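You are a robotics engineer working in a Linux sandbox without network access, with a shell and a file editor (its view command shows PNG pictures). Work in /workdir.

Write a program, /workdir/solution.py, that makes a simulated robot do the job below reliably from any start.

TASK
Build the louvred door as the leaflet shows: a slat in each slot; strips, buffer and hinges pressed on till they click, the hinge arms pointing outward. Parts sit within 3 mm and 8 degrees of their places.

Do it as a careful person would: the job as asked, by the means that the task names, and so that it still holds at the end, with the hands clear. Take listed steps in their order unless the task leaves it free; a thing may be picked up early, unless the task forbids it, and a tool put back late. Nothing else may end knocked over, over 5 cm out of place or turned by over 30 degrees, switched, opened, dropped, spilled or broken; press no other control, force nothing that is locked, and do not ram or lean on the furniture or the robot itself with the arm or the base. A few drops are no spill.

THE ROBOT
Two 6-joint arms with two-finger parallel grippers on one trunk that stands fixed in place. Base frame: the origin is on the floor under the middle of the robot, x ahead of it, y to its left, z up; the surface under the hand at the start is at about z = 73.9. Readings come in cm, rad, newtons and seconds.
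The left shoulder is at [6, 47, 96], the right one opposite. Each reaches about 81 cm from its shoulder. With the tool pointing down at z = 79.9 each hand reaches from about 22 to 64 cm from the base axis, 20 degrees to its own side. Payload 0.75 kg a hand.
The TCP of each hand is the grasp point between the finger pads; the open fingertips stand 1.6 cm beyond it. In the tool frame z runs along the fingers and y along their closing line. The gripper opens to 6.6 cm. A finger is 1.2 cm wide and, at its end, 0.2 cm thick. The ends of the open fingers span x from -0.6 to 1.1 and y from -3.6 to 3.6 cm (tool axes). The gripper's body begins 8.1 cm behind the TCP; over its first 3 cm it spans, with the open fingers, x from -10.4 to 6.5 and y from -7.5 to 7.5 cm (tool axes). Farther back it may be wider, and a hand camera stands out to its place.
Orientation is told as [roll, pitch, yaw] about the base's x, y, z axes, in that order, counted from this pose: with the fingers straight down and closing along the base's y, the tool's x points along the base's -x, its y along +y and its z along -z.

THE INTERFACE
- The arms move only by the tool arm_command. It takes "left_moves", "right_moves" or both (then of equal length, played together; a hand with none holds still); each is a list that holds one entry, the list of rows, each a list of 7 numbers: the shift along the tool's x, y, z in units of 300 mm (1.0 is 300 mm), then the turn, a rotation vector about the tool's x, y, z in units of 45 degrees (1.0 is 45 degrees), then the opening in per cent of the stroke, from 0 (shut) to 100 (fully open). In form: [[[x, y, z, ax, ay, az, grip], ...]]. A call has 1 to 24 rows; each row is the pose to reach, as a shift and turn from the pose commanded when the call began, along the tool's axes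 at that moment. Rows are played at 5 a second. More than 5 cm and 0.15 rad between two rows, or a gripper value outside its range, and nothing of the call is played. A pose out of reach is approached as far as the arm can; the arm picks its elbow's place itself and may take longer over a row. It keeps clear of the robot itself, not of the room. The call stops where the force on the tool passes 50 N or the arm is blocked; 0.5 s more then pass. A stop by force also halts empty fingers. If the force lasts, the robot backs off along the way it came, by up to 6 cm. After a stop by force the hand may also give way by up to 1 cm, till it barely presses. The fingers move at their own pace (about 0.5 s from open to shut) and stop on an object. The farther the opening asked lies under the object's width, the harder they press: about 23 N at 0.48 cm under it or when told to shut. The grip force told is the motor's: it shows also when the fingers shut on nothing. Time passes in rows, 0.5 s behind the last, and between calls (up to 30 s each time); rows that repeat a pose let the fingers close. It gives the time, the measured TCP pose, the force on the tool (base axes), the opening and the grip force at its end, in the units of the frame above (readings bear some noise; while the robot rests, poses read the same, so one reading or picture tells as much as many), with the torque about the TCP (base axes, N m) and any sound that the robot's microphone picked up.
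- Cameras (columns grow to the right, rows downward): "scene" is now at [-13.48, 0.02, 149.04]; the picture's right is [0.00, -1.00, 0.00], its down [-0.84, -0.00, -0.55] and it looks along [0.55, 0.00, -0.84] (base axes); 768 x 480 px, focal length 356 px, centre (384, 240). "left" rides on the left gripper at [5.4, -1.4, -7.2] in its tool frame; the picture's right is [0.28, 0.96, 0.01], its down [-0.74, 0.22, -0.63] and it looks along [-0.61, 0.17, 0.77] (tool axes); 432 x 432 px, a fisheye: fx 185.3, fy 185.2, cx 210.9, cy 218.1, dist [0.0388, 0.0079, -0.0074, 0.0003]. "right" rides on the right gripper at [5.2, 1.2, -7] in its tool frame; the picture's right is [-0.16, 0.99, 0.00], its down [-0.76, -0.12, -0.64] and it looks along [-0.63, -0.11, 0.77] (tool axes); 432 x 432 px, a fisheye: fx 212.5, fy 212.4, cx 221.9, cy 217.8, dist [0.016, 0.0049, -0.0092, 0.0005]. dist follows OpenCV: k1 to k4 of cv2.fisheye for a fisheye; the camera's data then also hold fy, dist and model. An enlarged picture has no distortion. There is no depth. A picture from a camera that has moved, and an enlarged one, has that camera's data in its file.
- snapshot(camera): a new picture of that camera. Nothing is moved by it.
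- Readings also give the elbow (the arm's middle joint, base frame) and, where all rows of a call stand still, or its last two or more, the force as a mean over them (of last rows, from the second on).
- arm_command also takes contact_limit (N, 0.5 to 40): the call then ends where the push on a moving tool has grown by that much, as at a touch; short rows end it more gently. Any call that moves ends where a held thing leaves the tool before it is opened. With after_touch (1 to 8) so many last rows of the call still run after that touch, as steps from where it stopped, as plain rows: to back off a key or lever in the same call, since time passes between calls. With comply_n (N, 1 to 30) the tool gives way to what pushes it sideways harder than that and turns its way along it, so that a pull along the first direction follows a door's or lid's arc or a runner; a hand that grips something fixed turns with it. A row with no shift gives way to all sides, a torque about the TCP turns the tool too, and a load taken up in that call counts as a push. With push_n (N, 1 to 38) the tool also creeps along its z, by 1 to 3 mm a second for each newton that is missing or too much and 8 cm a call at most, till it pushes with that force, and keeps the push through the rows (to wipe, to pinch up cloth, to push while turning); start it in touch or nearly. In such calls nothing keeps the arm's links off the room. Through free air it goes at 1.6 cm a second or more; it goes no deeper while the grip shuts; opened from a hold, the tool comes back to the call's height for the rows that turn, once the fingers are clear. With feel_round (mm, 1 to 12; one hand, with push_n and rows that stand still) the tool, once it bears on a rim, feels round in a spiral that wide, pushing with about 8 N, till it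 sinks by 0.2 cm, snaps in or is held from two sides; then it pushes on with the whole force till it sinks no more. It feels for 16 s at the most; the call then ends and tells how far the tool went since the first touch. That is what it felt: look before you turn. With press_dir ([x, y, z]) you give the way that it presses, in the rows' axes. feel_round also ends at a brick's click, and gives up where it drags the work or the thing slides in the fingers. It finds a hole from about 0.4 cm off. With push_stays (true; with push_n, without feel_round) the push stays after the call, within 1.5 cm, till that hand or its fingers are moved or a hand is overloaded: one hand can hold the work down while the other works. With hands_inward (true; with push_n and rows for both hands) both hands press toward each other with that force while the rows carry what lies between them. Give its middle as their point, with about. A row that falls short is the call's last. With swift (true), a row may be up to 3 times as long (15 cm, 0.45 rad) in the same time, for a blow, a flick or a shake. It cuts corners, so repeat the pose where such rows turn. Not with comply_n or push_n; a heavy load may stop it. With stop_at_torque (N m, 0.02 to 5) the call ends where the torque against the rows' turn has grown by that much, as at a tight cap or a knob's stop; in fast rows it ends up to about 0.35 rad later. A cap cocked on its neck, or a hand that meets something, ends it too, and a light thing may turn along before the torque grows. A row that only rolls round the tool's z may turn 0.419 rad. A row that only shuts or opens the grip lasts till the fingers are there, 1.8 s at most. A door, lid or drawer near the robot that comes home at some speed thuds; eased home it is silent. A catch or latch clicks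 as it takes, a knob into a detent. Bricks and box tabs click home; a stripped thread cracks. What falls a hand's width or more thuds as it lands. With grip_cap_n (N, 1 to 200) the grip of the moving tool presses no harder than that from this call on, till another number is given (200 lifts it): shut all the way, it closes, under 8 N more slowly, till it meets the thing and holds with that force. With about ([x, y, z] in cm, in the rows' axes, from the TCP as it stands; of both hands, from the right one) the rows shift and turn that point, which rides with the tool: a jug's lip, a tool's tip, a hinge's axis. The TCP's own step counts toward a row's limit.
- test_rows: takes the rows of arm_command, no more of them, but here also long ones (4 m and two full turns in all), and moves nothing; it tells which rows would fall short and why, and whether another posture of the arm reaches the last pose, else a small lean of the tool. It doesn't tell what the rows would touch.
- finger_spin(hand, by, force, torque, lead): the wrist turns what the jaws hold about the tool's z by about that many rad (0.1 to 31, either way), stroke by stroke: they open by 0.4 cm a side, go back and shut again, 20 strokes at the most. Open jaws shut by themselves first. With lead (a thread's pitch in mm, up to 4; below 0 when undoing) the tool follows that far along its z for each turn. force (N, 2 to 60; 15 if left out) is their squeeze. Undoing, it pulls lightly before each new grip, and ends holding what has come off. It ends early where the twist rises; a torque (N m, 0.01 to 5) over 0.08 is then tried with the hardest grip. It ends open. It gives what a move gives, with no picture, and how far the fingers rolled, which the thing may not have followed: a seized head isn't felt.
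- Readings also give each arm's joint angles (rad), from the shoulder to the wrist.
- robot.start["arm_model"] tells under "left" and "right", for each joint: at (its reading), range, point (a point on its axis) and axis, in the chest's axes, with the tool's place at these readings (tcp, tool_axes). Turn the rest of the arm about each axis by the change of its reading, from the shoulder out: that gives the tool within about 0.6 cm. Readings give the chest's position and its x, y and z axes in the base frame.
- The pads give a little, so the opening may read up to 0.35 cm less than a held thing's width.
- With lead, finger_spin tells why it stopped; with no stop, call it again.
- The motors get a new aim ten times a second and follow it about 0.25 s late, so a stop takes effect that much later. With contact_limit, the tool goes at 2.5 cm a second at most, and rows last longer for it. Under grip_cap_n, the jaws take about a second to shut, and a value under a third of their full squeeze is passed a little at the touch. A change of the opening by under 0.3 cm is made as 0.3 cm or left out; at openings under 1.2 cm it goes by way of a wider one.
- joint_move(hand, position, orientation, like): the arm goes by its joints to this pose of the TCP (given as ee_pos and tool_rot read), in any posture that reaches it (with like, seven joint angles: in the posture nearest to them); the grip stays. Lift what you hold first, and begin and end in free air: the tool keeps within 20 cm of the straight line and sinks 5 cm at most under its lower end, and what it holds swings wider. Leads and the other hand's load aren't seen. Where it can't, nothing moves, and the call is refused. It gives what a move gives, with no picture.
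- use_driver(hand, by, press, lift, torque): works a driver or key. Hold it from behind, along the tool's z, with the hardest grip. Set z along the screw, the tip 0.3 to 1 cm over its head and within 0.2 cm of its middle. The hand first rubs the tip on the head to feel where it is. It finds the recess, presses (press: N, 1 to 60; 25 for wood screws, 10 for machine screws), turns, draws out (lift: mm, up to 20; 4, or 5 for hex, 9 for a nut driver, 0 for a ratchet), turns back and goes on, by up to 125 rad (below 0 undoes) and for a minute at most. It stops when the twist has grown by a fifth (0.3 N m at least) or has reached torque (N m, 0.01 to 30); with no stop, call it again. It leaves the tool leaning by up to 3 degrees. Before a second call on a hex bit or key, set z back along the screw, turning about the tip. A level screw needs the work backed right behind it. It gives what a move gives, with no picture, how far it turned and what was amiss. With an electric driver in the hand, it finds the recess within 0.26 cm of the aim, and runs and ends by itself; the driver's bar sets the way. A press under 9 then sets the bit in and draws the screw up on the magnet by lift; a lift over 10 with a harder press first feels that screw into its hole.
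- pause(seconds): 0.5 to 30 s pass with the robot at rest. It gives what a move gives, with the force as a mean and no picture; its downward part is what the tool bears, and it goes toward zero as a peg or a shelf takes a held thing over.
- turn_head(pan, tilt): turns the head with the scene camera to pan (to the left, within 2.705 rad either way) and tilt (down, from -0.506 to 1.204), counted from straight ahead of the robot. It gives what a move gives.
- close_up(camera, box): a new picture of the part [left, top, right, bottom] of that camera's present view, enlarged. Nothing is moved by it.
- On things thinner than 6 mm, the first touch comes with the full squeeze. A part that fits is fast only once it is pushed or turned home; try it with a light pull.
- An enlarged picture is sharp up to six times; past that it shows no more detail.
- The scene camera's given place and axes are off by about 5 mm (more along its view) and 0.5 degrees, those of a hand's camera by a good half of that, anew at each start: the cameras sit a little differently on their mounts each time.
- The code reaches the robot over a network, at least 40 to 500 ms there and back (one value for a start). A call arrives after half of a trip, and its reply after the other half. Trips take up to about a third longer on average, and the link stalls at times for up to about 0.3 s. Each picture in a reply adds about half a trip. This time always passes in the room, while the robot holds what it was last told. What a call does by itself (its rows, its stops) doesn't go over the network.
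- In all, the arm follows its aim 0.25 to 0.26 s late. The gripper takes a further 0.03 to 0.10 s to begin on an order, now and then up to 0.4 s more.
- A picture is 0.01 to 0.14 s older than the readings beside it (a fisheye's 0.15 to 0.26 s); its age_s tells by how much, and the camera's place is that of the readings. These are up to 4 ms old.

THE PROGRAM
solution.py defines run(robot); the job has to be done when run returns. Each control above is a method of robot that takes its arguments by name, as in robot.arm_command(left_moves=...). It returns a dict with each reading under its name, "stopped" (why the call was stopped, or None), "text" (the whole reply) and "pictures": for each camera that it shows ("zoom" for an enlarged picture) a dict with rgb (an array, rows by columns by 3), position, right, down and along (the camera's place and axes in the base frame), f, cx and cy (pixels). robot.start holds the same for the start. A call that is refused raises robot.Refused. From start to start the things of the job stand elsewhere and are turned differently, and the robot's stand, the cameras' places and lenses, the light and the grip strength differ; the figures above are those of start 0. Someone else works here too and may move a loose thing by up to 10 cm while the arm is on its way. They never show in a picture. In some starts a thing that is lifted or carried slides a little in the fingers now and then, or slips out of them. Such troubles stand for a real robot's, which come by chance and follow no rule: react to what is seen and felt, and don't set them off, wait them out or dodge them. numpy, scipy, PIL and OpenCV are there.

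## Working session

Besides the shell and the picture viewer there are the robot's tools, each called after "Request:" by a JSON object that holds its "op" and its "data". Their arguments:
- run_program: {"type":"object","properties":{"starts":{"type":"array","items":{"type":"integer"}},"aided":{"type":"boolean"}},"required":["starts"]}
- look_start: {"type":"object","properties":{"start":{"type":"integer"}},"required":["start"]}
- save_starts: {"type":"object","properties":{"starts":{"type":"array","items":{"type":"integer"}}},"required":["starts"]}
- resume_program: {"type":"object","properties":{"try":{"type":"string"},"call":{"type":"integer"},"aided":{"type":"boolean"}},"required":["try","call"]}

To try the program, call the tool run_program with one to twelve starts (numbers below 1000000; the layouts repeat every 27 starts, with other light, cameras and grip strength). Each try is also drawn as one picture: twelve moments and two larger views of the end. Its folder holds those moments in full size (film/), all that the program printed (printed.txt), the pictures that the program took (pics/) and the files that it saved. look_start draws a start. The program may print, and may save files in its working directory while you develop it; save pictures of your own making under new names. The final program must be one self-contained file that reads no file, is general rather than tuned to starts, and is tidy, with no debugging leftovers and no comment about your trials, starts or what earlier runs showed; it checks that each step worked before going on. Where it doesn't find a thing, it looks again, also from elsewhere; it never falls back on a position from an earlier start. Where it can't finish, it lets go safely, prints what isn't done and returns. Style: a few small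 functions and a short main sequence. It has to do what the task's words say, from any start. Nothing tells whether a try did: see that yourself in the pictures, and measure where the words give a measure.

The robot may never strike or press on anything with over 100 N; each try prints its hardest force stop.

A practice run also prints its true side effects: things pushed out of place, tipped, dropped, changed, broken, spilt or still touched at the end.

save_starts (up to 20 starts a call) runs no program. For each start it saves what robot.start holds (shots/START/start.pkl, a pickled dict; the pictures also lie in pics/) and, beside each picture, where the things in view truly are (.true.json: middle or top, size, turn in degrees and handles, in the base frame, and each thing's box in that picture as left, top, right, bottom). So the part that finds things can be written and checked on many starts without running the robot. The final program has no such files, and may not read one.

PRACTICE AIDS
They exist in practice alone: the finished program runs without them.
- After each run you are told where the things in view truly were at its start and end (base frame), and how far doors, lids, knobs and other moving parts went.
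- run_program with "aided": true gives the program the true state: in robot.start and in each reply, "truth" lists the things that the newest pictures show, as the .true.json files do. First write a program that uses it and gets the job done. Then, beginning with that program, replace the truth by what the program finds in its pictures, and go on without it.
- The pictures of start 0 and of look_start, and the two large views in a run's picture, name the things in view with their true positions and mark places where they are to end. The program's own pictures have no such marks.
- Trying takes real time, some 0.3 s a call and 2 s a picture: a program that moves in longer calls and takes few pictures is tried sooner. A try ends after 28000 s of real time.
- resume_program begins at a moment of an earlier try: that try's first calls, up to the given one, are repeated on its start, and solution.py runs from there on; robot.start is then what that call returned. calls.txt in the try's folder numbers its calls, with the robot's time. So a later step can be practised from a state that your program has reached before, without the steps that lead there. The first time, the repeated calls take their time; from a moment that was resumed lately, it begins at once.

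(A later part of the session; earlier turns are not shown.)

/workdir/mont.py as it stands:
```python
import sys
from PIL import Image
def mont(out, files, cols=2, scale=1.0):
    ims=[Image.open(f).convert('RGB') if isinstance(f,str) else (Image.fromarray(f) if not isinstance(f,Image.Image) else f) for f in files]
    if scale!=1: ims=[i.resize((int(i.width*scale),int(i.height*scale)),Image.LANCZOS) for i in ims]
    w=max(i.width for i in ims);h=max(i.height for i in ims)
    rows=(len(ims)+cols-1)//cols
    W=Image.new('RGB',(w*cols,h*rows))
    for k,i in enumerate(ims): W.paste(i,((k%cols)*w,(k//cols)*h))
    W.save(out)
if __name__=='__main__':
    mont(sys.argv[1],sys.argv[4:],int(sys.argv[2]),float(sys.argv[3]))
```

```bash
cd /workdir && wc -l src/*.py dev.py && cat src/a_geom.py src/b_vision.py
```

```text
   82 src/a_geom.py
  324 src/b_vision.py
   96 src/c_shapes.py
  151 src/d_arm.py
  236 src/e_cell.py
  138 src/f_plan.py
  328 src/g_find.py
  242 src/h_skills.py
   37 src/z_main.py
  156 dev.py
 1790 total
"""Builds the louvred door: slats, cover strips, hinges, buffer, in the leaflet's order.

Lengths are in cm, poses are 4x4 matrices in the base frame. Things are found by fitting
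edge models to the pictures, and every grasp and insertion is aimed by such a fit.
"""
import collections
import contextlib
import functools
import itertools

import cv2
import numpy as np
from scipy import ndimage
from scipy.linalg import block_diag
from scipy.spatial import ConvexHull
from scipy.spatial.transform import Rotation

X, Y, Z = np.eye(3)
DEG = np.pi / 180
RANDOM = np.random.default_rng(0)


class Failed(Exception):
    """A step did not work."""


class Lost(Exception):
    """There is no way to go on."""


# ---------------------------------------------------------------- poses

def unit(v):
    return v / (np.linalg.norm(v, axis=-1, keepdims=True) + 1e-12)


def size(v):
    return np.linalg.norm(v, axis=-1)


def pose(p=(0, 0, 0), R=np.eye(3)):
    T = np.eye(4)
    T[:3, :3], T[:3, 3] = R, p
    return T


def shift(x=0, y=0, z=0):
    return pose((x, y, z))


def turn(vector):
    return pose(R=cv2.Rodrigues(np.asarray(vector, float))[0])


def scaling(k):
    return np.diag([k, k, k, 1.0])


def inv(T):
    return np.linalg.inv(T)


def apply(T, points):
    return points @ T[..., :3, :3].mT + (T[:3, 3] if T.ndim == 2 else T[..., None, :3, 3])


def twist(T):
    """Shift and rotation vector of a pose."""
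    return np.r_[T[:3, 3], Rotation.from_matrix(T[:3, :3]).as_rotvec()]


def untwist(v):
    return pose(v[:3]) @ turn(v[3:])


def scatter(sigma, count):
    """Random steps, from small ones up to about sigma."""
    twists = RANDOM.normal(0, sigma, (count, 6)) * RANDOM.uniform(0.1, 1, (count, 1))
    steps = np.tile(np.eye(4), (count, 1, 1))
    steps[:, :3, :3], steps[:, :3, 3] = Rotation.from_rotvec(twists[:, 3:]).as_matrix(), twists[:, :3]
    return steps


# ---------------------------------------------------------------- edge models

NO_EDGES = (None, None, None)


class Shape:
    """Sample points on the edges of a thing, and the convex solids that it fills.

    A sample holds its place, the edge's direction, the normals of the two faces that meet
    there, the radius that the edge is rounded by, and whether it shows inside the outline too.
    """

    def __init__(self, step=0.3, short_step=None):
        self.step, self.short_step, self.samples, self.solids, self.hulls = step, short_step, np.zeros((0, 14)), [], []
        self.skin, self.dots = np.zeros((0, 3)), np.zeros((0, 3))

    def line(self, a, b, n1, n2, radius=0.0, crease=True):
        a, b = np.asarray(a, float), np.asarray(b, float)
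        count = max(1, round(size(b - a) / (self.short_step if self.short_step and size(b - a) < 4 else self.step)))
        places = a + np.outer((np.arange(count) + 0.5) / count, b - a)
        rest = np.tile(np.r_[unit(b - a), n1, n2, radius, crease], (count, 1))
        self.samples = np.r_[self.samples, np.c_[places, rest]]

    def outline(self, points, normal=Z):
        """Lines drawn on a face."""
            self.line(a, b, normal, normal)

    def dot(self, x, y, z, radius):
        """A black disc on a top face."""
        self.outline(ring(x, y, z, radius, 14, closed=True))
        self.dots = np.r_[self.dots, [(x, y, z)]]

    def solid(self, foot, top, radius=0.0):
        """The convex solid between two rings; its skin is a sparse set of points along its edges."""
        self.solids.append(np.unique(ConvexHull(np.r_[foot, top]).equations.round(3), axis=0) - [0, 0, 0, radius])
        middle = (foot + top).mean(0) / 2
        foot, top = (r + radius * np.sign(r - middle) for r in (foot[::len(foot) // 8 + 1], top[::len(top) // 8 + 1]))
        edges = zip(np.r_[foot, foot, top], np.r_[np.roll(foot, 1, 0), top, np.roll(top, 1, 0)])
        self.hulls.append(np.concatenate([np.linspace(a, b, int(size(b - a) / (5 * self.step)) + 1, False) for a, b in edges]))
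        self.skin = np.unique(np.r_[self.skin, self.hulls[-1]], axis=0)
        return self

    def prism(self, foot, top, radius=0.0, creases=NO_EDGES):
        """A solid with its edges; creases: for foot, sides and top (None: no edges)."""
        both = np.r_[foot, top]
        self.solid(foot, top, radius)
        up = unit(np.cross(top[1] - top[0], top[2] - top[1]))
        up = up * np.sign(up @ (top[0] - foot[0]))
        sides = unit(np.cross(np.roll(foot, -1, 0) - foot, top - foot))
        sides *= np.sign(np.sum(sides * (foot - both.mean(0)), 1))[:, None]
        for i in range(len(foot)):
            edges = ((foot[i - 1], foot[i], -up), (foot[i], top[i], sides[i]), (top[i - 1], top[i], up))
            for (a, b, normal), crease in zip(edges, creases):
                if crease is not None:
                    self.line(a, b, normal, sides[i - 1], radius, crease)

    def box(self, xs, ys, zs, radius=0.0, creases=NO_EDGES):
        xs, ys, zs = ((lo + radius, hi - radius) for lo, hi in (xs, ys, zs))
        self.prism(rectangle(xs, ys, zs[0]), rectangle(xs, ys, zs[1]), radius, creases)
        return self

    def scaled(self, k, edges=True):
        s = Shape()
        s.samples = self.samples[:None if edges else 0] * np.r_[k, k, k, np.ones(9), k, 1]
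        s.solids = [planes * [1, 1, 1, k] for planes in self.solids]
        s.skin, s.dots, s.hulls = self.skin * k, self.dots * k, [hull * k for hull in self.hulls]
        return s


def rectangle(xs, ys, z):
    return np.array([(xs[0], ys[0], z), (xs[1], ys[0], z), (xs[1], ys[1], z), (xs[0], ys[1], z)], float)


def ring(x, y, z, radius, count=20, closed=False):
    a = np.arange(count + closed) * 2 * np.pi / count
    return np.c_[np.cos(a), np.sin(a), 0 * a] * radius / np.cos(np.pi / count) + [x, y, z]


def hidden(points, scene):
    """Which points (camera frame) lie behind one of the scene's (shape, pose in the camera frame)."""
    out = np.zeros(len(points), bool)
    end = 1 - 0.25 / np.linalg.norm(points, axis=1)
    for shape, T in scene:
        back = inv(T)
        rays = points @ back[:3, :3].T
        for planes in shape.solids:
            rate = rays @ planes[:, :3].T + 1e-9
            at = -(planes @ back[:, 3] + 0.03) / rate
            enter = np.where(rate < 0, at, 0).max(1)
            out |= (enter > 0) & (enter < np.minimum(np.where(rate > 0, at, 1).min(1), end))
    return out


def gap(a, b, T):
    """The room between shapes a and b, where b lies at T (or at each of many T) in a's frame."""
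    def room(solids, points):
        flat = np.c_[points.reshape(-1, 3), np.ones(points.size // 3)].T.astype(np.float32, order="C")
        least = np.min([(planes.astype(np.float32) @ flat).max(0) for planes in solids], 0)
        return least.reshape(points.shape[:-1]).min(-1)

    return np.minimum(room(a.solids, apply(T, b.skin)), room(b.solids, apply(inv(T), a.skin)))


# ---------------------------------------------------------------- pictures

def hue(tone):
    return tone - tone.mean(-1, keepdims=True)


class View:
    """A picture, its camera's true pose (eye), the arm that it rides on, and the arms' bodies at that time."""

    def __init__(self, picture):
        self.rgb = picture["rgb"]
        self.told = pose(picture["position"], Rotation.from_matrix(
            np.c_[picture["right"], picture["down"], picture["along"]]).as_matrix())
        self.eye, self.arm, self.bodies = self.told, None, []
        self.f = np.array([picture["f"], picture.get("fy", picture["f"])])
        self.centre = np.array([picture["cx"], picture["cy"]]) - 0.5
        self.dist = picture.get("dist")
        self.size = np.array(self.rgb.shape[1::-1])
        self.tone = cv2.GaussianBlur(np.log(self.rgb.astype(np.float32) + 40), (0, 0), 0.8)
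        self._distances = None

    def project(self, P):
        if self.dist is None:
            return P[..., :2] / P[..., 2:].clip(1e-3) * self.f + self.centre
        r = np.linalg.norm(P[..., :2], axis=-1, keepdims=True) + 1e-9
        a = np.arctan2(r, P[..., 2:]).clip(0, 1.4)
        return P[..., :2] / r * a * np.polyval(np.r_[self.dist[::-1], 1], a * a) * self.f + self.centre

    def rays(self, uv):
        """Directions in the base frame."""
        xy = (uv - self.centre) / self.f
        r = size(xy)[..., None] + 1e-9
        angles = np.linspace(0, 1.4, 200)
        a = np.arctan(r) if self.dist is None else np.interp(r, angles * np.polyval(np.r_[self.dist[::-1], 1], angles ** 2), angles)
        return np.concatenate([xy / r * np.sin(a), np.cos(a)], -1) @ self.eye[:3, :3].T

    def ground(self, uv, height):
        """Where the pixels' rays come down to a height."""
        rays = self.rays(uv)
        return self.eye[:3, 3] + rays * ((height - self.eye[2, 3]) / rays[..., 2].clip(None, -0.05))[..., None]

    def pixels(self, points):
        return self.project(apply(inv(self.eye), points))

    def at(self, image, uv):
        ij = np.round(uv).astype(int).clip(0, self.size - 1)
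        return image[ij[..., 1], ij[..., 0]]

    def covered(self, scene, spare=3):
        """Which pixels a scene of (shape, pose) covers, with some to spare."""
        mask = np.zeros(self.size[::-1], np.uint8)
        for P in (apply(inv(self.eye) @ T, hull) for shape, T in scene for hull in shape.hulls):
            P = P[unit(P)[:, 2] > 0.2]
            if len(P):
                cv2.fillConvexPoly(mask, cv2.convexHull(self.project(P).round().astype(np.int32)), 1)
        return cv2.dilate(mask, np.ones((3, 3)), iterations=spare) > 0

    def bench(self):
        """The tone of the bench, which is what shows warmest."""
        tones = self.tone[::4, ::4]
        cool = tones[..., 2] - tones[..., 0]
        return np.median(tones[cool <= np.quantile(cool, 0.3)], 0)

    def paints(self):
        """How well each pixel suits each paint (0 to 1)."""
        def ramp(v, lo, hi):
            return ((v - lo) / (hi - lo)).clip(0, 1)

        cool = self.tone[..., 2] - self.tone[..., 0]
        pale, light = size(hue(self.tone - self.bench)) / size(hue(self.bench)), self.tone[..., 2] - self.bench[2]
        blue = ramp(cool, 0.15, 0.3)
        shade = cv2.dilate(self.tone[..., 2] * (blue > 0.5), np.ones((21, 21))) - self.tone[..., 2]
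        warm = size(hue(self.tone)) / size(hue(self.bench)) * (cool < 0)
        return {"blue": blue, "lit blue": blue * ramp(shade, 0.35, 0.15), "white": ramp(pale, 0.3, 0.5) * ramp(light, 0.15, 0.35) * (1 - blue),
                "grey": ramp(pale, 0.55, 0.8) * (1 - blue), "steel": ramp(pale, -0.2, 0.3) * (1 - blue),
                "wood": ramp(warm, 0.3, 0.5)}

    def segments(self):
        """Straight edges, as pairs of pixels."""
        channels = (110 * (self.tone.mean(2) - 3.6), 128 + 120 * (self.tone[..., 2] - self.tone[..., 0]))
        found = [cv2.createLineSegmentDetector(quant=1.0).detect(c.clip(0, 255).astype(np.uint8))[0] for c in channels]
        return np.concatenate([np.zeros((0, 2, 2))] + [f.reshape(-1, 2, 2) for f in found if f is not None])

    def shows(self, uv, margin=6):
        inside = np.all((uv > margin) & (uv < self.size - 1 - margin), axis=-1)
        if self.dist is None:
            return inside
        return inside & (np.linalg.norm(uv - self.centre, axis=-1) < self.size[0] / 2 - margin)

    def read(self, image, uv):
        uv = uv.astype(np.float32)
        return cv2.remap(image, uv[..., 0], uv[..., 1], cv2.INTER_LINEAR, borderMode=cv2.BORDER_REPLICATE)

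    def edge_distance(self, uv, normals):
        """Pixels from each place to the nearest edge that runs about the same way."""
        if self._distances is None:
            gx, gy = (cv2.Sobel(self.tone, cv2.CV_32F, *d) * 125 for d in ((1, 0), (0, 1)))
            edges = cv2.Canny(gx.astype(np.int16), gy.astype(np.int16), 14, 28, L2gradient=True) > 0
            way = np.arctan2(2 * (gx * gy).sum(2), (gx * gx - gy * gy).sum(2))
            self._distances = np.array([cv2.distanceTransform(
                (~(edges & (np.cos(way - k * np.pi / 4) > 0.72))).astype(np.uint8), cv2.DIST_L2, 3) for k in range(8)])
        way = np.round(np.arctan2(normals[..., 1], normals[..., 0]) * 8 / np.pi).astype(int) % 8
        ij = np.round(uv).astype(int).clip(0, self.size - 1)
        return self._distances[way, ij[..., 1], ij[..., 0]].clip(0, 100)

    def edge_offset(self, uv, normals, reach):
        """Pixels along each normal to the likeliest edge, and how clear that edge is (0 to 1)."""
        steps = np.arange(-np.ceil(reach) - 2, np.ceil(reach) + 3)
        lines = uv[:, None] + steps[:, None] * normals[:, None]
        along = normals[:, None, ::-1] * [1, -1]
        tones = sum(self.read(self.tone, lines + k * along) for k in (-1.5, 0, 1.5)) / 3
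        g = np.sqrt(np.mean((tones[:, 2:] - tones[:, :-2]) ** 2, 2)) / 2
        a, b, c = g[:, :-2], g[:, 1:-1], g[:, 2:]
        offsets = steps[2:-2] + (c - a) / (2 * (2 * b - a - c).clip(1e-6))
        clear = ((b > a) & (b >= c)) * ((b - 0.006) / (b + 0.015)).clip(0)
        best = np.arange(len(uv)), np.argmax(clear * np.exp(-(steps[2:-2] / reach) ** 2), 1)
        return offsets[best].clip(-99, 99), clear[best]

    def edges(self, shape, T, scene=()):
        """The edges seen of a shape at T in the camera frame: places, directions, and which are outline."""
        P, along, n1, n2, radius, crease = np.split(shape.samples, [3, 6, 9, 12, 13], 1)
        eye = unit(inv(T)[:3, 3] - P)
        f1, f2 = np.sum(n1 * eye, 1), np.sum(n2 * eye, 1)
        rim = f1 * f2 < 0
        along = np.where(np.sum(np.cross(eye, along) * (n1 + n2), 1, keepdims=True) < 0, -along, along)
        P = P + radius * unit(np.where(rim[:, None], np.cross(eye, along), n1 + n2))
        seen = rim | ((np.minimum(f1, f2) > 0) & (np.maximum(f1, f2) > 0.15) & (crease[:, 0] > 0))
        seen &= self.shows(self.project(apply(T, P))) & (np.abs(np.sum(along * eye, 1)) < 0.96)
        seen[seen] = ~hidden(apply(T, P[seen]), scene or [(shape, T)])
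        return P[seen], along[seen], rim[seen]

    def place(self, T, P, along):
        """Pixels and pixel normals of edge samples."""
        uv = self.project(apply(T, P))
        return uv, unit(self.project(apply(T, P + 0.01 * along)) - uv)[:, ::-1] * [1, -1]


class Fit:
    """Fits numbers x to pictures; they are expected at zero, within sigma or with that covariance.

    scenes(x) gives for each view a list of (shape, pose in the camera frame).
    """

    def __init__(self, views, scenes, sigma):
        self.views, self.scenes = views, scenes
        self.root = np.diag(sigma) if np.ndim(sigma) == 1 else np.linalg.cholesky(sigma)
        self.z = np.zeros(len(sigma))

    @property
    def x(self):
        return self.root @ self.z

    def linearise(self):
        """For each shape seen: its samples' labels, the view, pixels, normals, and how the pixels move per sigma."""
        nudged = [self.scenes(self.x + 1e-3 * step) for step in self.root.T]
        for i, (view, scene) in enumerate(zip(self.views, self.scenes(self.x))):
            for j, (shape, T) in enumerate(scene):
                P, along, _ = view.edges(shape, T, scene) if len(shape.samples) else ([], [], [])
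                if len(P):
                    uv, normals = view.place(T, P, along)
                    moved = view.project(np.array([apply(other[i][j][1], P) for other in nudged]))
                    yield np.outer(np.ones(len(P)), [i, j, 0]) + np.outer(along[:, 1] ** 2 > 0.9, Z), view, uv, normals, (moved - uv) * 1e3

    def search(self, rounds=7, count=1200):
        """A coarse random search that narrows down on the best match."""
        terms = [(view, uv[::k], normals[::k], slope[:, ::k])
                 for _, view, uv, normals, slope in self.linearise() for k in [len(uv) // 120 + 1]]
        if not terms:
            return self
        slopes = np.concatenate([term[3] for term in terms], 1).reshape(len(self.z), -1)
        ways, gains, _ = np.linalg.svd(slopes, full_matrices=False)
        ways = ways[:, gains > min(8, gains[0] / 2)]
        tries = 1.2 * RANDOM.standard_normal((count, ways.shape[1])) @ ways.T
        for tolerance in np.geomspace(5, 1.5, rounds):
            score = -0.5 * np.sum((tries + self.z) ** 2, 1)
            for view, uv, normals, slope in terms:
                d = view.edge_distance(uv + np.tensordot(tries, slope, 1), normals)
                score += np.sum(1 / (1 + (d / tolerance) ** 2), 1)
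            elite = tries[np.argsort(-score)[:count // 20]]
            a, b, c = elite[RANDOM.integers(len(elite), size=(3, count))]
            tries = np.r_[elite, a + (b - c) * RANDOM.uniform(0.1, 0.6, (count, 1))]
        self.z = self.z + elite[0]
        return self

    def refine(self, reaches=(5, 3, 2, 1.5)):
        """Least squares on the nearest edges; then hits tells how well each sample is borne out."""
        for reach in reaches:
            terms = [(labels, np.einsum("knd,nd->nk", slope, normals), *view.edge_offset(uv, normals, reach))
                     for labels, view, uv, normals, slope in self.linearise()]
            step = np.zeros(len(self.z))
            for tolerance in reach * np.array([1, 0.7, 0.5, 0.35, 0.35]):
                H, g = np.eye(len(step)), -self.z
                for _, J, offset, clear in terms:
                    w = clear / (1 + ((offset - J @ step) / tolerance) ** 2) / (0.5 + tolerance) ** 2
                    H, g = H + (J.T * w) @ J, g + (J.T * w) @ offset
                step = np.linalg.solve(H, g)
            self.z = self.z + step
        self.spread = self.root @ inv(H) @ self.root.T
        self.labels = np.concatenate([np.zeros((0, 3))] + [term[0] for term in terms])
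        self.hits = np.concatenate([[]] + [(clear > 0.15) * np.exp(-((offset - J @ step) / 1.2) ** 2)
                                           for _, J, offset, clear in terms])
        self.score = self.hits.sum() - self.z @ self.z
        return self

    def match(self, index):
        """The share of a shape's visible edges that the pictures bear out."""
        hits = self.hits[self.labels[:, 1] == index]
        return hits.sum() / (len(hits) + 3)

    def worst_match(self, index):
        """The same for the view, or the direction (lengthwise or not), that bears it out least."""
        views, shapes, lengthwise = self.labels.T
        groups = [views == i for i in range(len(self.views))] + [lengthwise == i for i in (0, 1)]
        return min((hits.sum() + 7) / (len(hits) + 10) for hits in (self.hits[group & (shapes == index)] for group in groups))
```

```bash
cd /workdir && cat src/c_shapes.py src/d_arm.py
```

```text
# ---------------------------------------------------------------- the kit, at its nominal size

FRAME_HEIGHT = 3.4
SLOT_LEAN = 35 * DEG
SLOT_PITCH = 3.0
TIP = np.array([0.32, 0, 1.62])
PINCH = np.array([0.32, 0, 1.25])


def frame_shape():
    """Origin in the middle of the top face; the slots lean toward +x, the hinges go on at +y."""
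    s = Shape(0.5)
    s.box((-16.5, 16.5), (-12.3, 12.3), (-FRAME_HEIGHT, 0), creases=(False, False, True))
    s.solids = []
    slots = SLOT_PITCH * np.arange(8)
    for k in (-1, 1):
        s.box((-16.5, 16.5), sorted((7 * k, 12.3 * k)), (-FRAME_HEIGHT, 0))
        s.box(sorted((13.5 * k, 16.5 * k)), (-7, 7), (-FRAME_HEIGHT, 0))
        mouths = [(x + dx, k * y, 0) for x in slots for dx, y in ((-9.97, 7), (-9.97, 8), (-8.86, 8), (-8.86, 7))]
        s.outline([(-13.5, 0, 0), (-13.5, 7 * k, 0), *mouths, (13.5, 7 * k, 0), (13.5, 0, 0)])
        s.outline([(-13.5, 7 * k, -FRAME_HEIGHT), (13.5, 7 * k, -FRAME_HEIGHT)], -k * Y)
        s.outline([(13.5 * k, -7, -FRAME_HEIGHT), (13.5 * k, 7, -FRAME_HEIGHT)], -k * X)
        s.outline(ring(10.5 * k, 10.3, 0, 1.35, closed=True))
        for y in (-7.8, 7.8):
            s.prism(ring(14.3 * k, y, 0, 0.29, 10), ring(14.3 * k, y, 0.8, 0.29, 10), creases=(None, False, None))
    s.dot(0, -10.3, 0, 0.55)
    return s


def slat_shape():
    """Origin in the middle; its length runs along y, its width along z."""
    s = Shape(0.35, 0.14)
    s.box((-0.3, 0.3), (-7.9, 7.9), (-1.6, 1.6), 0.2, creases=(False,) * 3)
    return s


def strip_shape():
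    """Origin in the middle of the underside; its length runs along y."""
    s = Shape(0.5, 0.15)
    s.box((-0.8, 0.8), (-15.3, 15.3), (0, 0.5), creases=(False, False, True))
    s.box((-0.72, 0.72), (-12.8, 12.8), (0.35, 1.55), 0.15, creases=(None, False, True))
    for y in (-14.3, 14.3):
        s.dot(0, y, 0.5, 0.35)
    return s


def hinge_shape():
    """Origin under the plate, on the cup's axis; the arm points along +y."""
    s = Shape(0.25)
    s.prism(ring(0, 0, -1.12, 1.28), ring(0, 0, 0, 1.28), creases=(False, False, None))
    s.box((-2.4, 2.4), (-1.18, 1.18), (0, 0.12), creases=(False, None, False))
    s.box((-0.56, 0.56), (-0.62, 0.36), (0.12, 1.57), creases=(None, False, None))
    s.box((-0.78, 0.78), (-0.75, 4.64), (1.57, 2.88), 0.1, creases=(True, True, True))
    for dot in ((0, 1.89, 2.88, 0.345), (0, 3.7, 2.88, 0.345), (-1.8, 0, 0.12, 0.3), (1.8, 0, 0.12, 0.3)):
        s.dot(*dot)
    return s


def buffer_shape():
    """Origin under the body, where the peg begins; the black tip points along +z."""
    s = Shape(0.15)
    s.prism(ring(0, 0, -0.95, 0.35, 14), ring(0, 0, 0, 0.35, 14), 0.15, (False, False, None))
    s.prism(ring(0, 0, 0.05, 0.75, 24), ring(0, 0, 1.15, 0.75, 24), 0.05, (True, False, True))
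    s.prism(ring(0, 0, 1.2, 0.25, 14), ring(0, 0, 1.56, 0.25, 14), 0.25, (None, False, False))
    s.outline(ring(0, 0, 1.21, 0.5, 14, closed=True))
    s.dots = np.array([(0, 0, 1.7)])
    return s


@functools.cache
def gripper_shape(width, edges=None):
    """The gripper in the tool frame; with edges=False, the outline of the fingers' ends is sampled."""
    s = Shape()
    for k in (-1, 1):
        tip, waist, bulge, root = (rectangle(xs, k * (width / 2 + np.array(ys)), z) for xs, ys, z in (
            ((-0.17, 0.8), (0.02, 0.195), 1.63), ((-1.63, 1.63), (0.42, 2.02), -2.5),
            ((-2.6, 3.0), (0.6, 3.0), -4.0), ((-2.8, 3.0), (0.8, 3.0), -7.6)))
        s.step = 0.15
        s.prism(waist, tip, creases=(None, edges, edges))
        s.step = 0.5
        s.solid(waist, bulge)
        s.solid(bulge, root)
    s.box((-2.2, 2.2), (-7.5, 7.5), (-10.2, -7.7)).box((-3.8, 2.0), (-2.6, 2.6), (-22, -10.2))
    s.box((4.2, 6.6), (-2.4, 2.4), (-11, -7.8))
    s.solid(rectangle((-10.5, -6.0), (-2.3, 2.3), -10.2), rectangle((-11.8, -3.8), (-2.3, 2.3), -14))
    s.skin = np.r_[s.skin, rectangle((4.2, 6.4), (-2.4, 2.4), -6.0)]
    return s


FRAME, SLAT, STRIP, HINGE, BUFFER = frame_shape(), slat_shape(), strip_shape(), hinge_shape(), buffer_shape()
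HOLDER = Shape(0.5).box((-3.5, 3.5), (-13.5, 13.5), (-0.85, 0.85), creases=(True, False, True))
RACK_BAY = Shape(1).box((-1.7, 1.7), (-6, 6), (-2.4, -1.7)).box((-1.7, 1.7), (-6, -4.6), (-2.4, -0.4)).box((-1.7, 1.7), (4.6, 6), (-2.4, -0.4))
LINK = Shape(1).box((-2.5, 2.5), (-3, 3), (-2, 31))


# ---------------------------------------------------------------- the arms

UPPER_ARM, FOREARM, HAND, ELBOW_BEND, STROKE = 30.594, 30.0, 19.97, 0.1965, 6.6
AXES = (Z, Y, Y, Z, Y, Z)
JOINT_RANGE = np.array([(-3.0, -1.8, 0.4, -3.03, 0.15, -3.03), (3.0, 1.22, 3.0, 3.03, 2.2, 3.03)])
JOINT_OFFSET = np.array([0.018, 0.008, 0.01, 0.045, 0.028, 0.028])
DEAD_BAND = np.array([0.003, 0.012, 0.006, 0.003, 0.003, 0.003])
SAG = np.array([0, 0.02, 0.006, 0, 0, 0])
STIFFNESS = 100 * np.array([70, 235, 250, 55, 85, 10])
HAND_PLAY = np.repeat([0.08, 0.004], 3)


class Controls:
    """Calls the robot's controls, and counts the clicks that are heard meanwhile."""

    def __init__(self, robot):
        self.robot, self.start, self.clicks = robot, robot.start, 0

    def call(self, control, **arguments):
        try:
            reply = getattr(self.robot, control)(**arguments)
        except self.robot.Refused as refusal:
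            raise Failed(f"{control} was refused: {refusal}") from None
        self.clicks += any(word in str(reply.get("heard")) for word in ("snap", "click"))
        return reply

    def snapshot(self, camera):
        return self.call("snapshot", camera=camera)["pictures"][camera]


class Arm:
    """One arm. Its joint angles q are the true ones: the readings plus the offsets found for them."""

    def __init__(self, robot, name):
        self.robot, self.name, self.side = robot, name, 1 if name == "left" else -1
        self.shoulder = np.add(robot.start["chest position"], robot.start["arm_model"][name]["point"][1])
        self.offset, self.way, self.trim, self.opening = np.zeros(6), np.zeros(6), np.eye(4), STROKE
        self.note(robot.start)
        self.command, self.benches = self.read, []
        self.mount = inv(self.hand) @ View(robot.start["pictures"][name]).told

    def note(self, reply):
        self.reply, self.width = reply, reply[self.name + "_width"]
        self.read = np.delete(reply[self.name + "_joint angles"], 2) * [-self.side, 1, 1, -self.side, 1, -self.side]

    @property
    def q(self):
        return self.read + self.offset

    @property
    def hand(self):
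        return self.fk(self.q) @ self.trim

    pose = hand

    def links(self, q):
        """The poses at the six joints and at the TCP."""
        T, poses = pose(self.shoulder), []
        for axis, angle, length in zip(AXES, q + [0, ELBOW_BEND, -ELBOW_BEND, 0, 0, 0],
                                       (0, UPPER_ARM, FOREARM, 0, 0, HAND)):
            poses.append(T @ turn(axis * angle))
            T = poses[-1] @ shift(z=length)
        return np.array(poses + [T])

    def fk(self, q):
        return self.links(q)[-1]

    def ik(self, T):
        """Joint angles for one hand pose or many; out of reach, the elbow comes out stretched."""
        T = T @ inv(self.trim)
        wrist = T[..., :3, 3] - HAND * T[..., :3, 2] - self.shoulder
        elbow = np.arccos(np.clip((size(wrist) ** 2 - UPPER_ARM ** 2 - FOREARM ** 2) / (2 * UPPER_ARM * FOREARM), -1, 1))
        pan = np.arctan2(wrist[..., 1], wrist[..., 0])
        lift = np.arccos(unit(wrist)[..., 2]) - np.arctan2(np.sin(elbow), UPPER_ARM / FOREARM + np.cos(elbow))
        forearm = Rotation.from_euler("ZY", np.c_[pan.ravel(), (lift + elbow).ravel()]).as_matrix()
        M = forearm.reshape(*pan.shape, 3, 3).mT @ T[..., :3, :3]
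        return np.stack([pan, lift - ELBOW_BEND, elbow + ELBOW_BEND, np.arctan2(M[..., 1, 2], M[..., 0, 2]),
                         np.arccos(M[..., 2, 2].clip(-1, 1)), np.arctan2(M[..., 2, 1], -M[..., 2, 0])], -1)

    def margin(self, T):
        """How far the joints stay from their limits at these hand poses."""
        read = self.ik(T) - self.offset
        return np.minimum(read - JOINT_RANGE[0], JOINT_RANGE[1] - read).min(-1)

    def send(self, commands, pace=1.0):
        """Plays joint commands as rows."""
        poses = [self.fk(self.command)]
        for a, b in zip([self.command] + commands, commands):
            for count in itertools.count(1):
                steps = [self.fk(q) for q in np.linspace(a, b, count + 1)]
                strides = np.array([twist(inv(u) @ v) for u, v in zip(steps, steps[1:])])
                if size(strides[:, :3]).max() < 4.8 * pace and size(strides[:, 3:]).max() < 0.14 * pace:
                    break
            poses += steps[1:]
        for first in range(0, len(poses) - 1, 20):
            rows = [[*(twist(inv(poses[first]) @ T) / np.repeat([30, 45 * DEG], 3)).tolist(), 100 * self.opening / STROKE]
                    for T in poses[first + 1:first + 21]]
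            self.note(self.robot.call("arm_command", **{self.name + "_moves": [rows]}))
            trace(self)
            if self.reply["stopped"]:
                self.command = self.read - SAG
                raise Failed(f"the {self.name} arm stopped: {self.reply['stopped']}")
        self.command = commands[-1]

    def play(self, path, pace=1.0, free=True):
        """Goes through joint angles, leading each joint by its dead band. A free move ends without contact."""
        commands = []
        for a, b in zip([self.q, *path], path):
            way = np.where(np.abs(b - a) > 0.002, np.sign(b - a), self.way)
            if np.any(way != self.way):
                commands.append(([self.command] + commands)[-1] + (way - self.way) * DEAD_BAND)
            commands.append(b - self.offset - SAG + way * DEAD_BAND)
            self.way = way
        self.send(commands + commands[-1:], pace)
        if free:
            self.command = self.read - SAG + self.way * DEAD_BAND

    def slide(self, goal, pace=0.25, free=True):
        """Moves the hand along a straight line."""
        step = twist(inv(self.hand) @ goal)
        shares = np.linspace(0, 1, int(size(step[:3]) / 2) + 2)[1:]
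        self.play(list(self.ik(np.array([self.hand @ untwist(step * k) for k in shares]))), pace, free)

    def press(self, point, forces):
        """Presses a point straight down, harder and harder, till there is a click. Each joint gives its own share."""
        rest, clicks = self.command, self.robot.clicks
        levers = np.array([np.cross(point - T[:3, 3], -Z) @ T[:3, :3] @ axis for T, axis in zip(self.links(self.q), AXES)])
        for force in forces:
            felt = size(self.reply.get(self.name + "_mean force", self.reply[self.name + "_contact_force"]))
            log("   press", force, felt, self.robot.clicks > clicks, self.hand[:3, 3])
            if self.robot.clicks > clicks or felt > 46:
                break
            self.send([rest + force * levers / STIFFNESS] * 3)
        self.send([rest])

    def grip(self, opening):
        """Sets the fingers; where the jolt of their touch stops them, they are told once more."""
        self.opening = float(np.clip(opening, 0, STROKE))
        try:
            self.send([self.command] * 3)
        except Failed:
            self.send([self.command] * 3)

    def view(self):
        self.note(self.robot.call("pause", seconds=0.5))
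        view = View(self.robot.snapshot(self.name))
        self.benches += [view.bench] * (len(self.benches) < 7)
        view.eye, view.arm, view.bench = self.hand @ self.mount, self, np.median(self.benches, 0)
        return view
```

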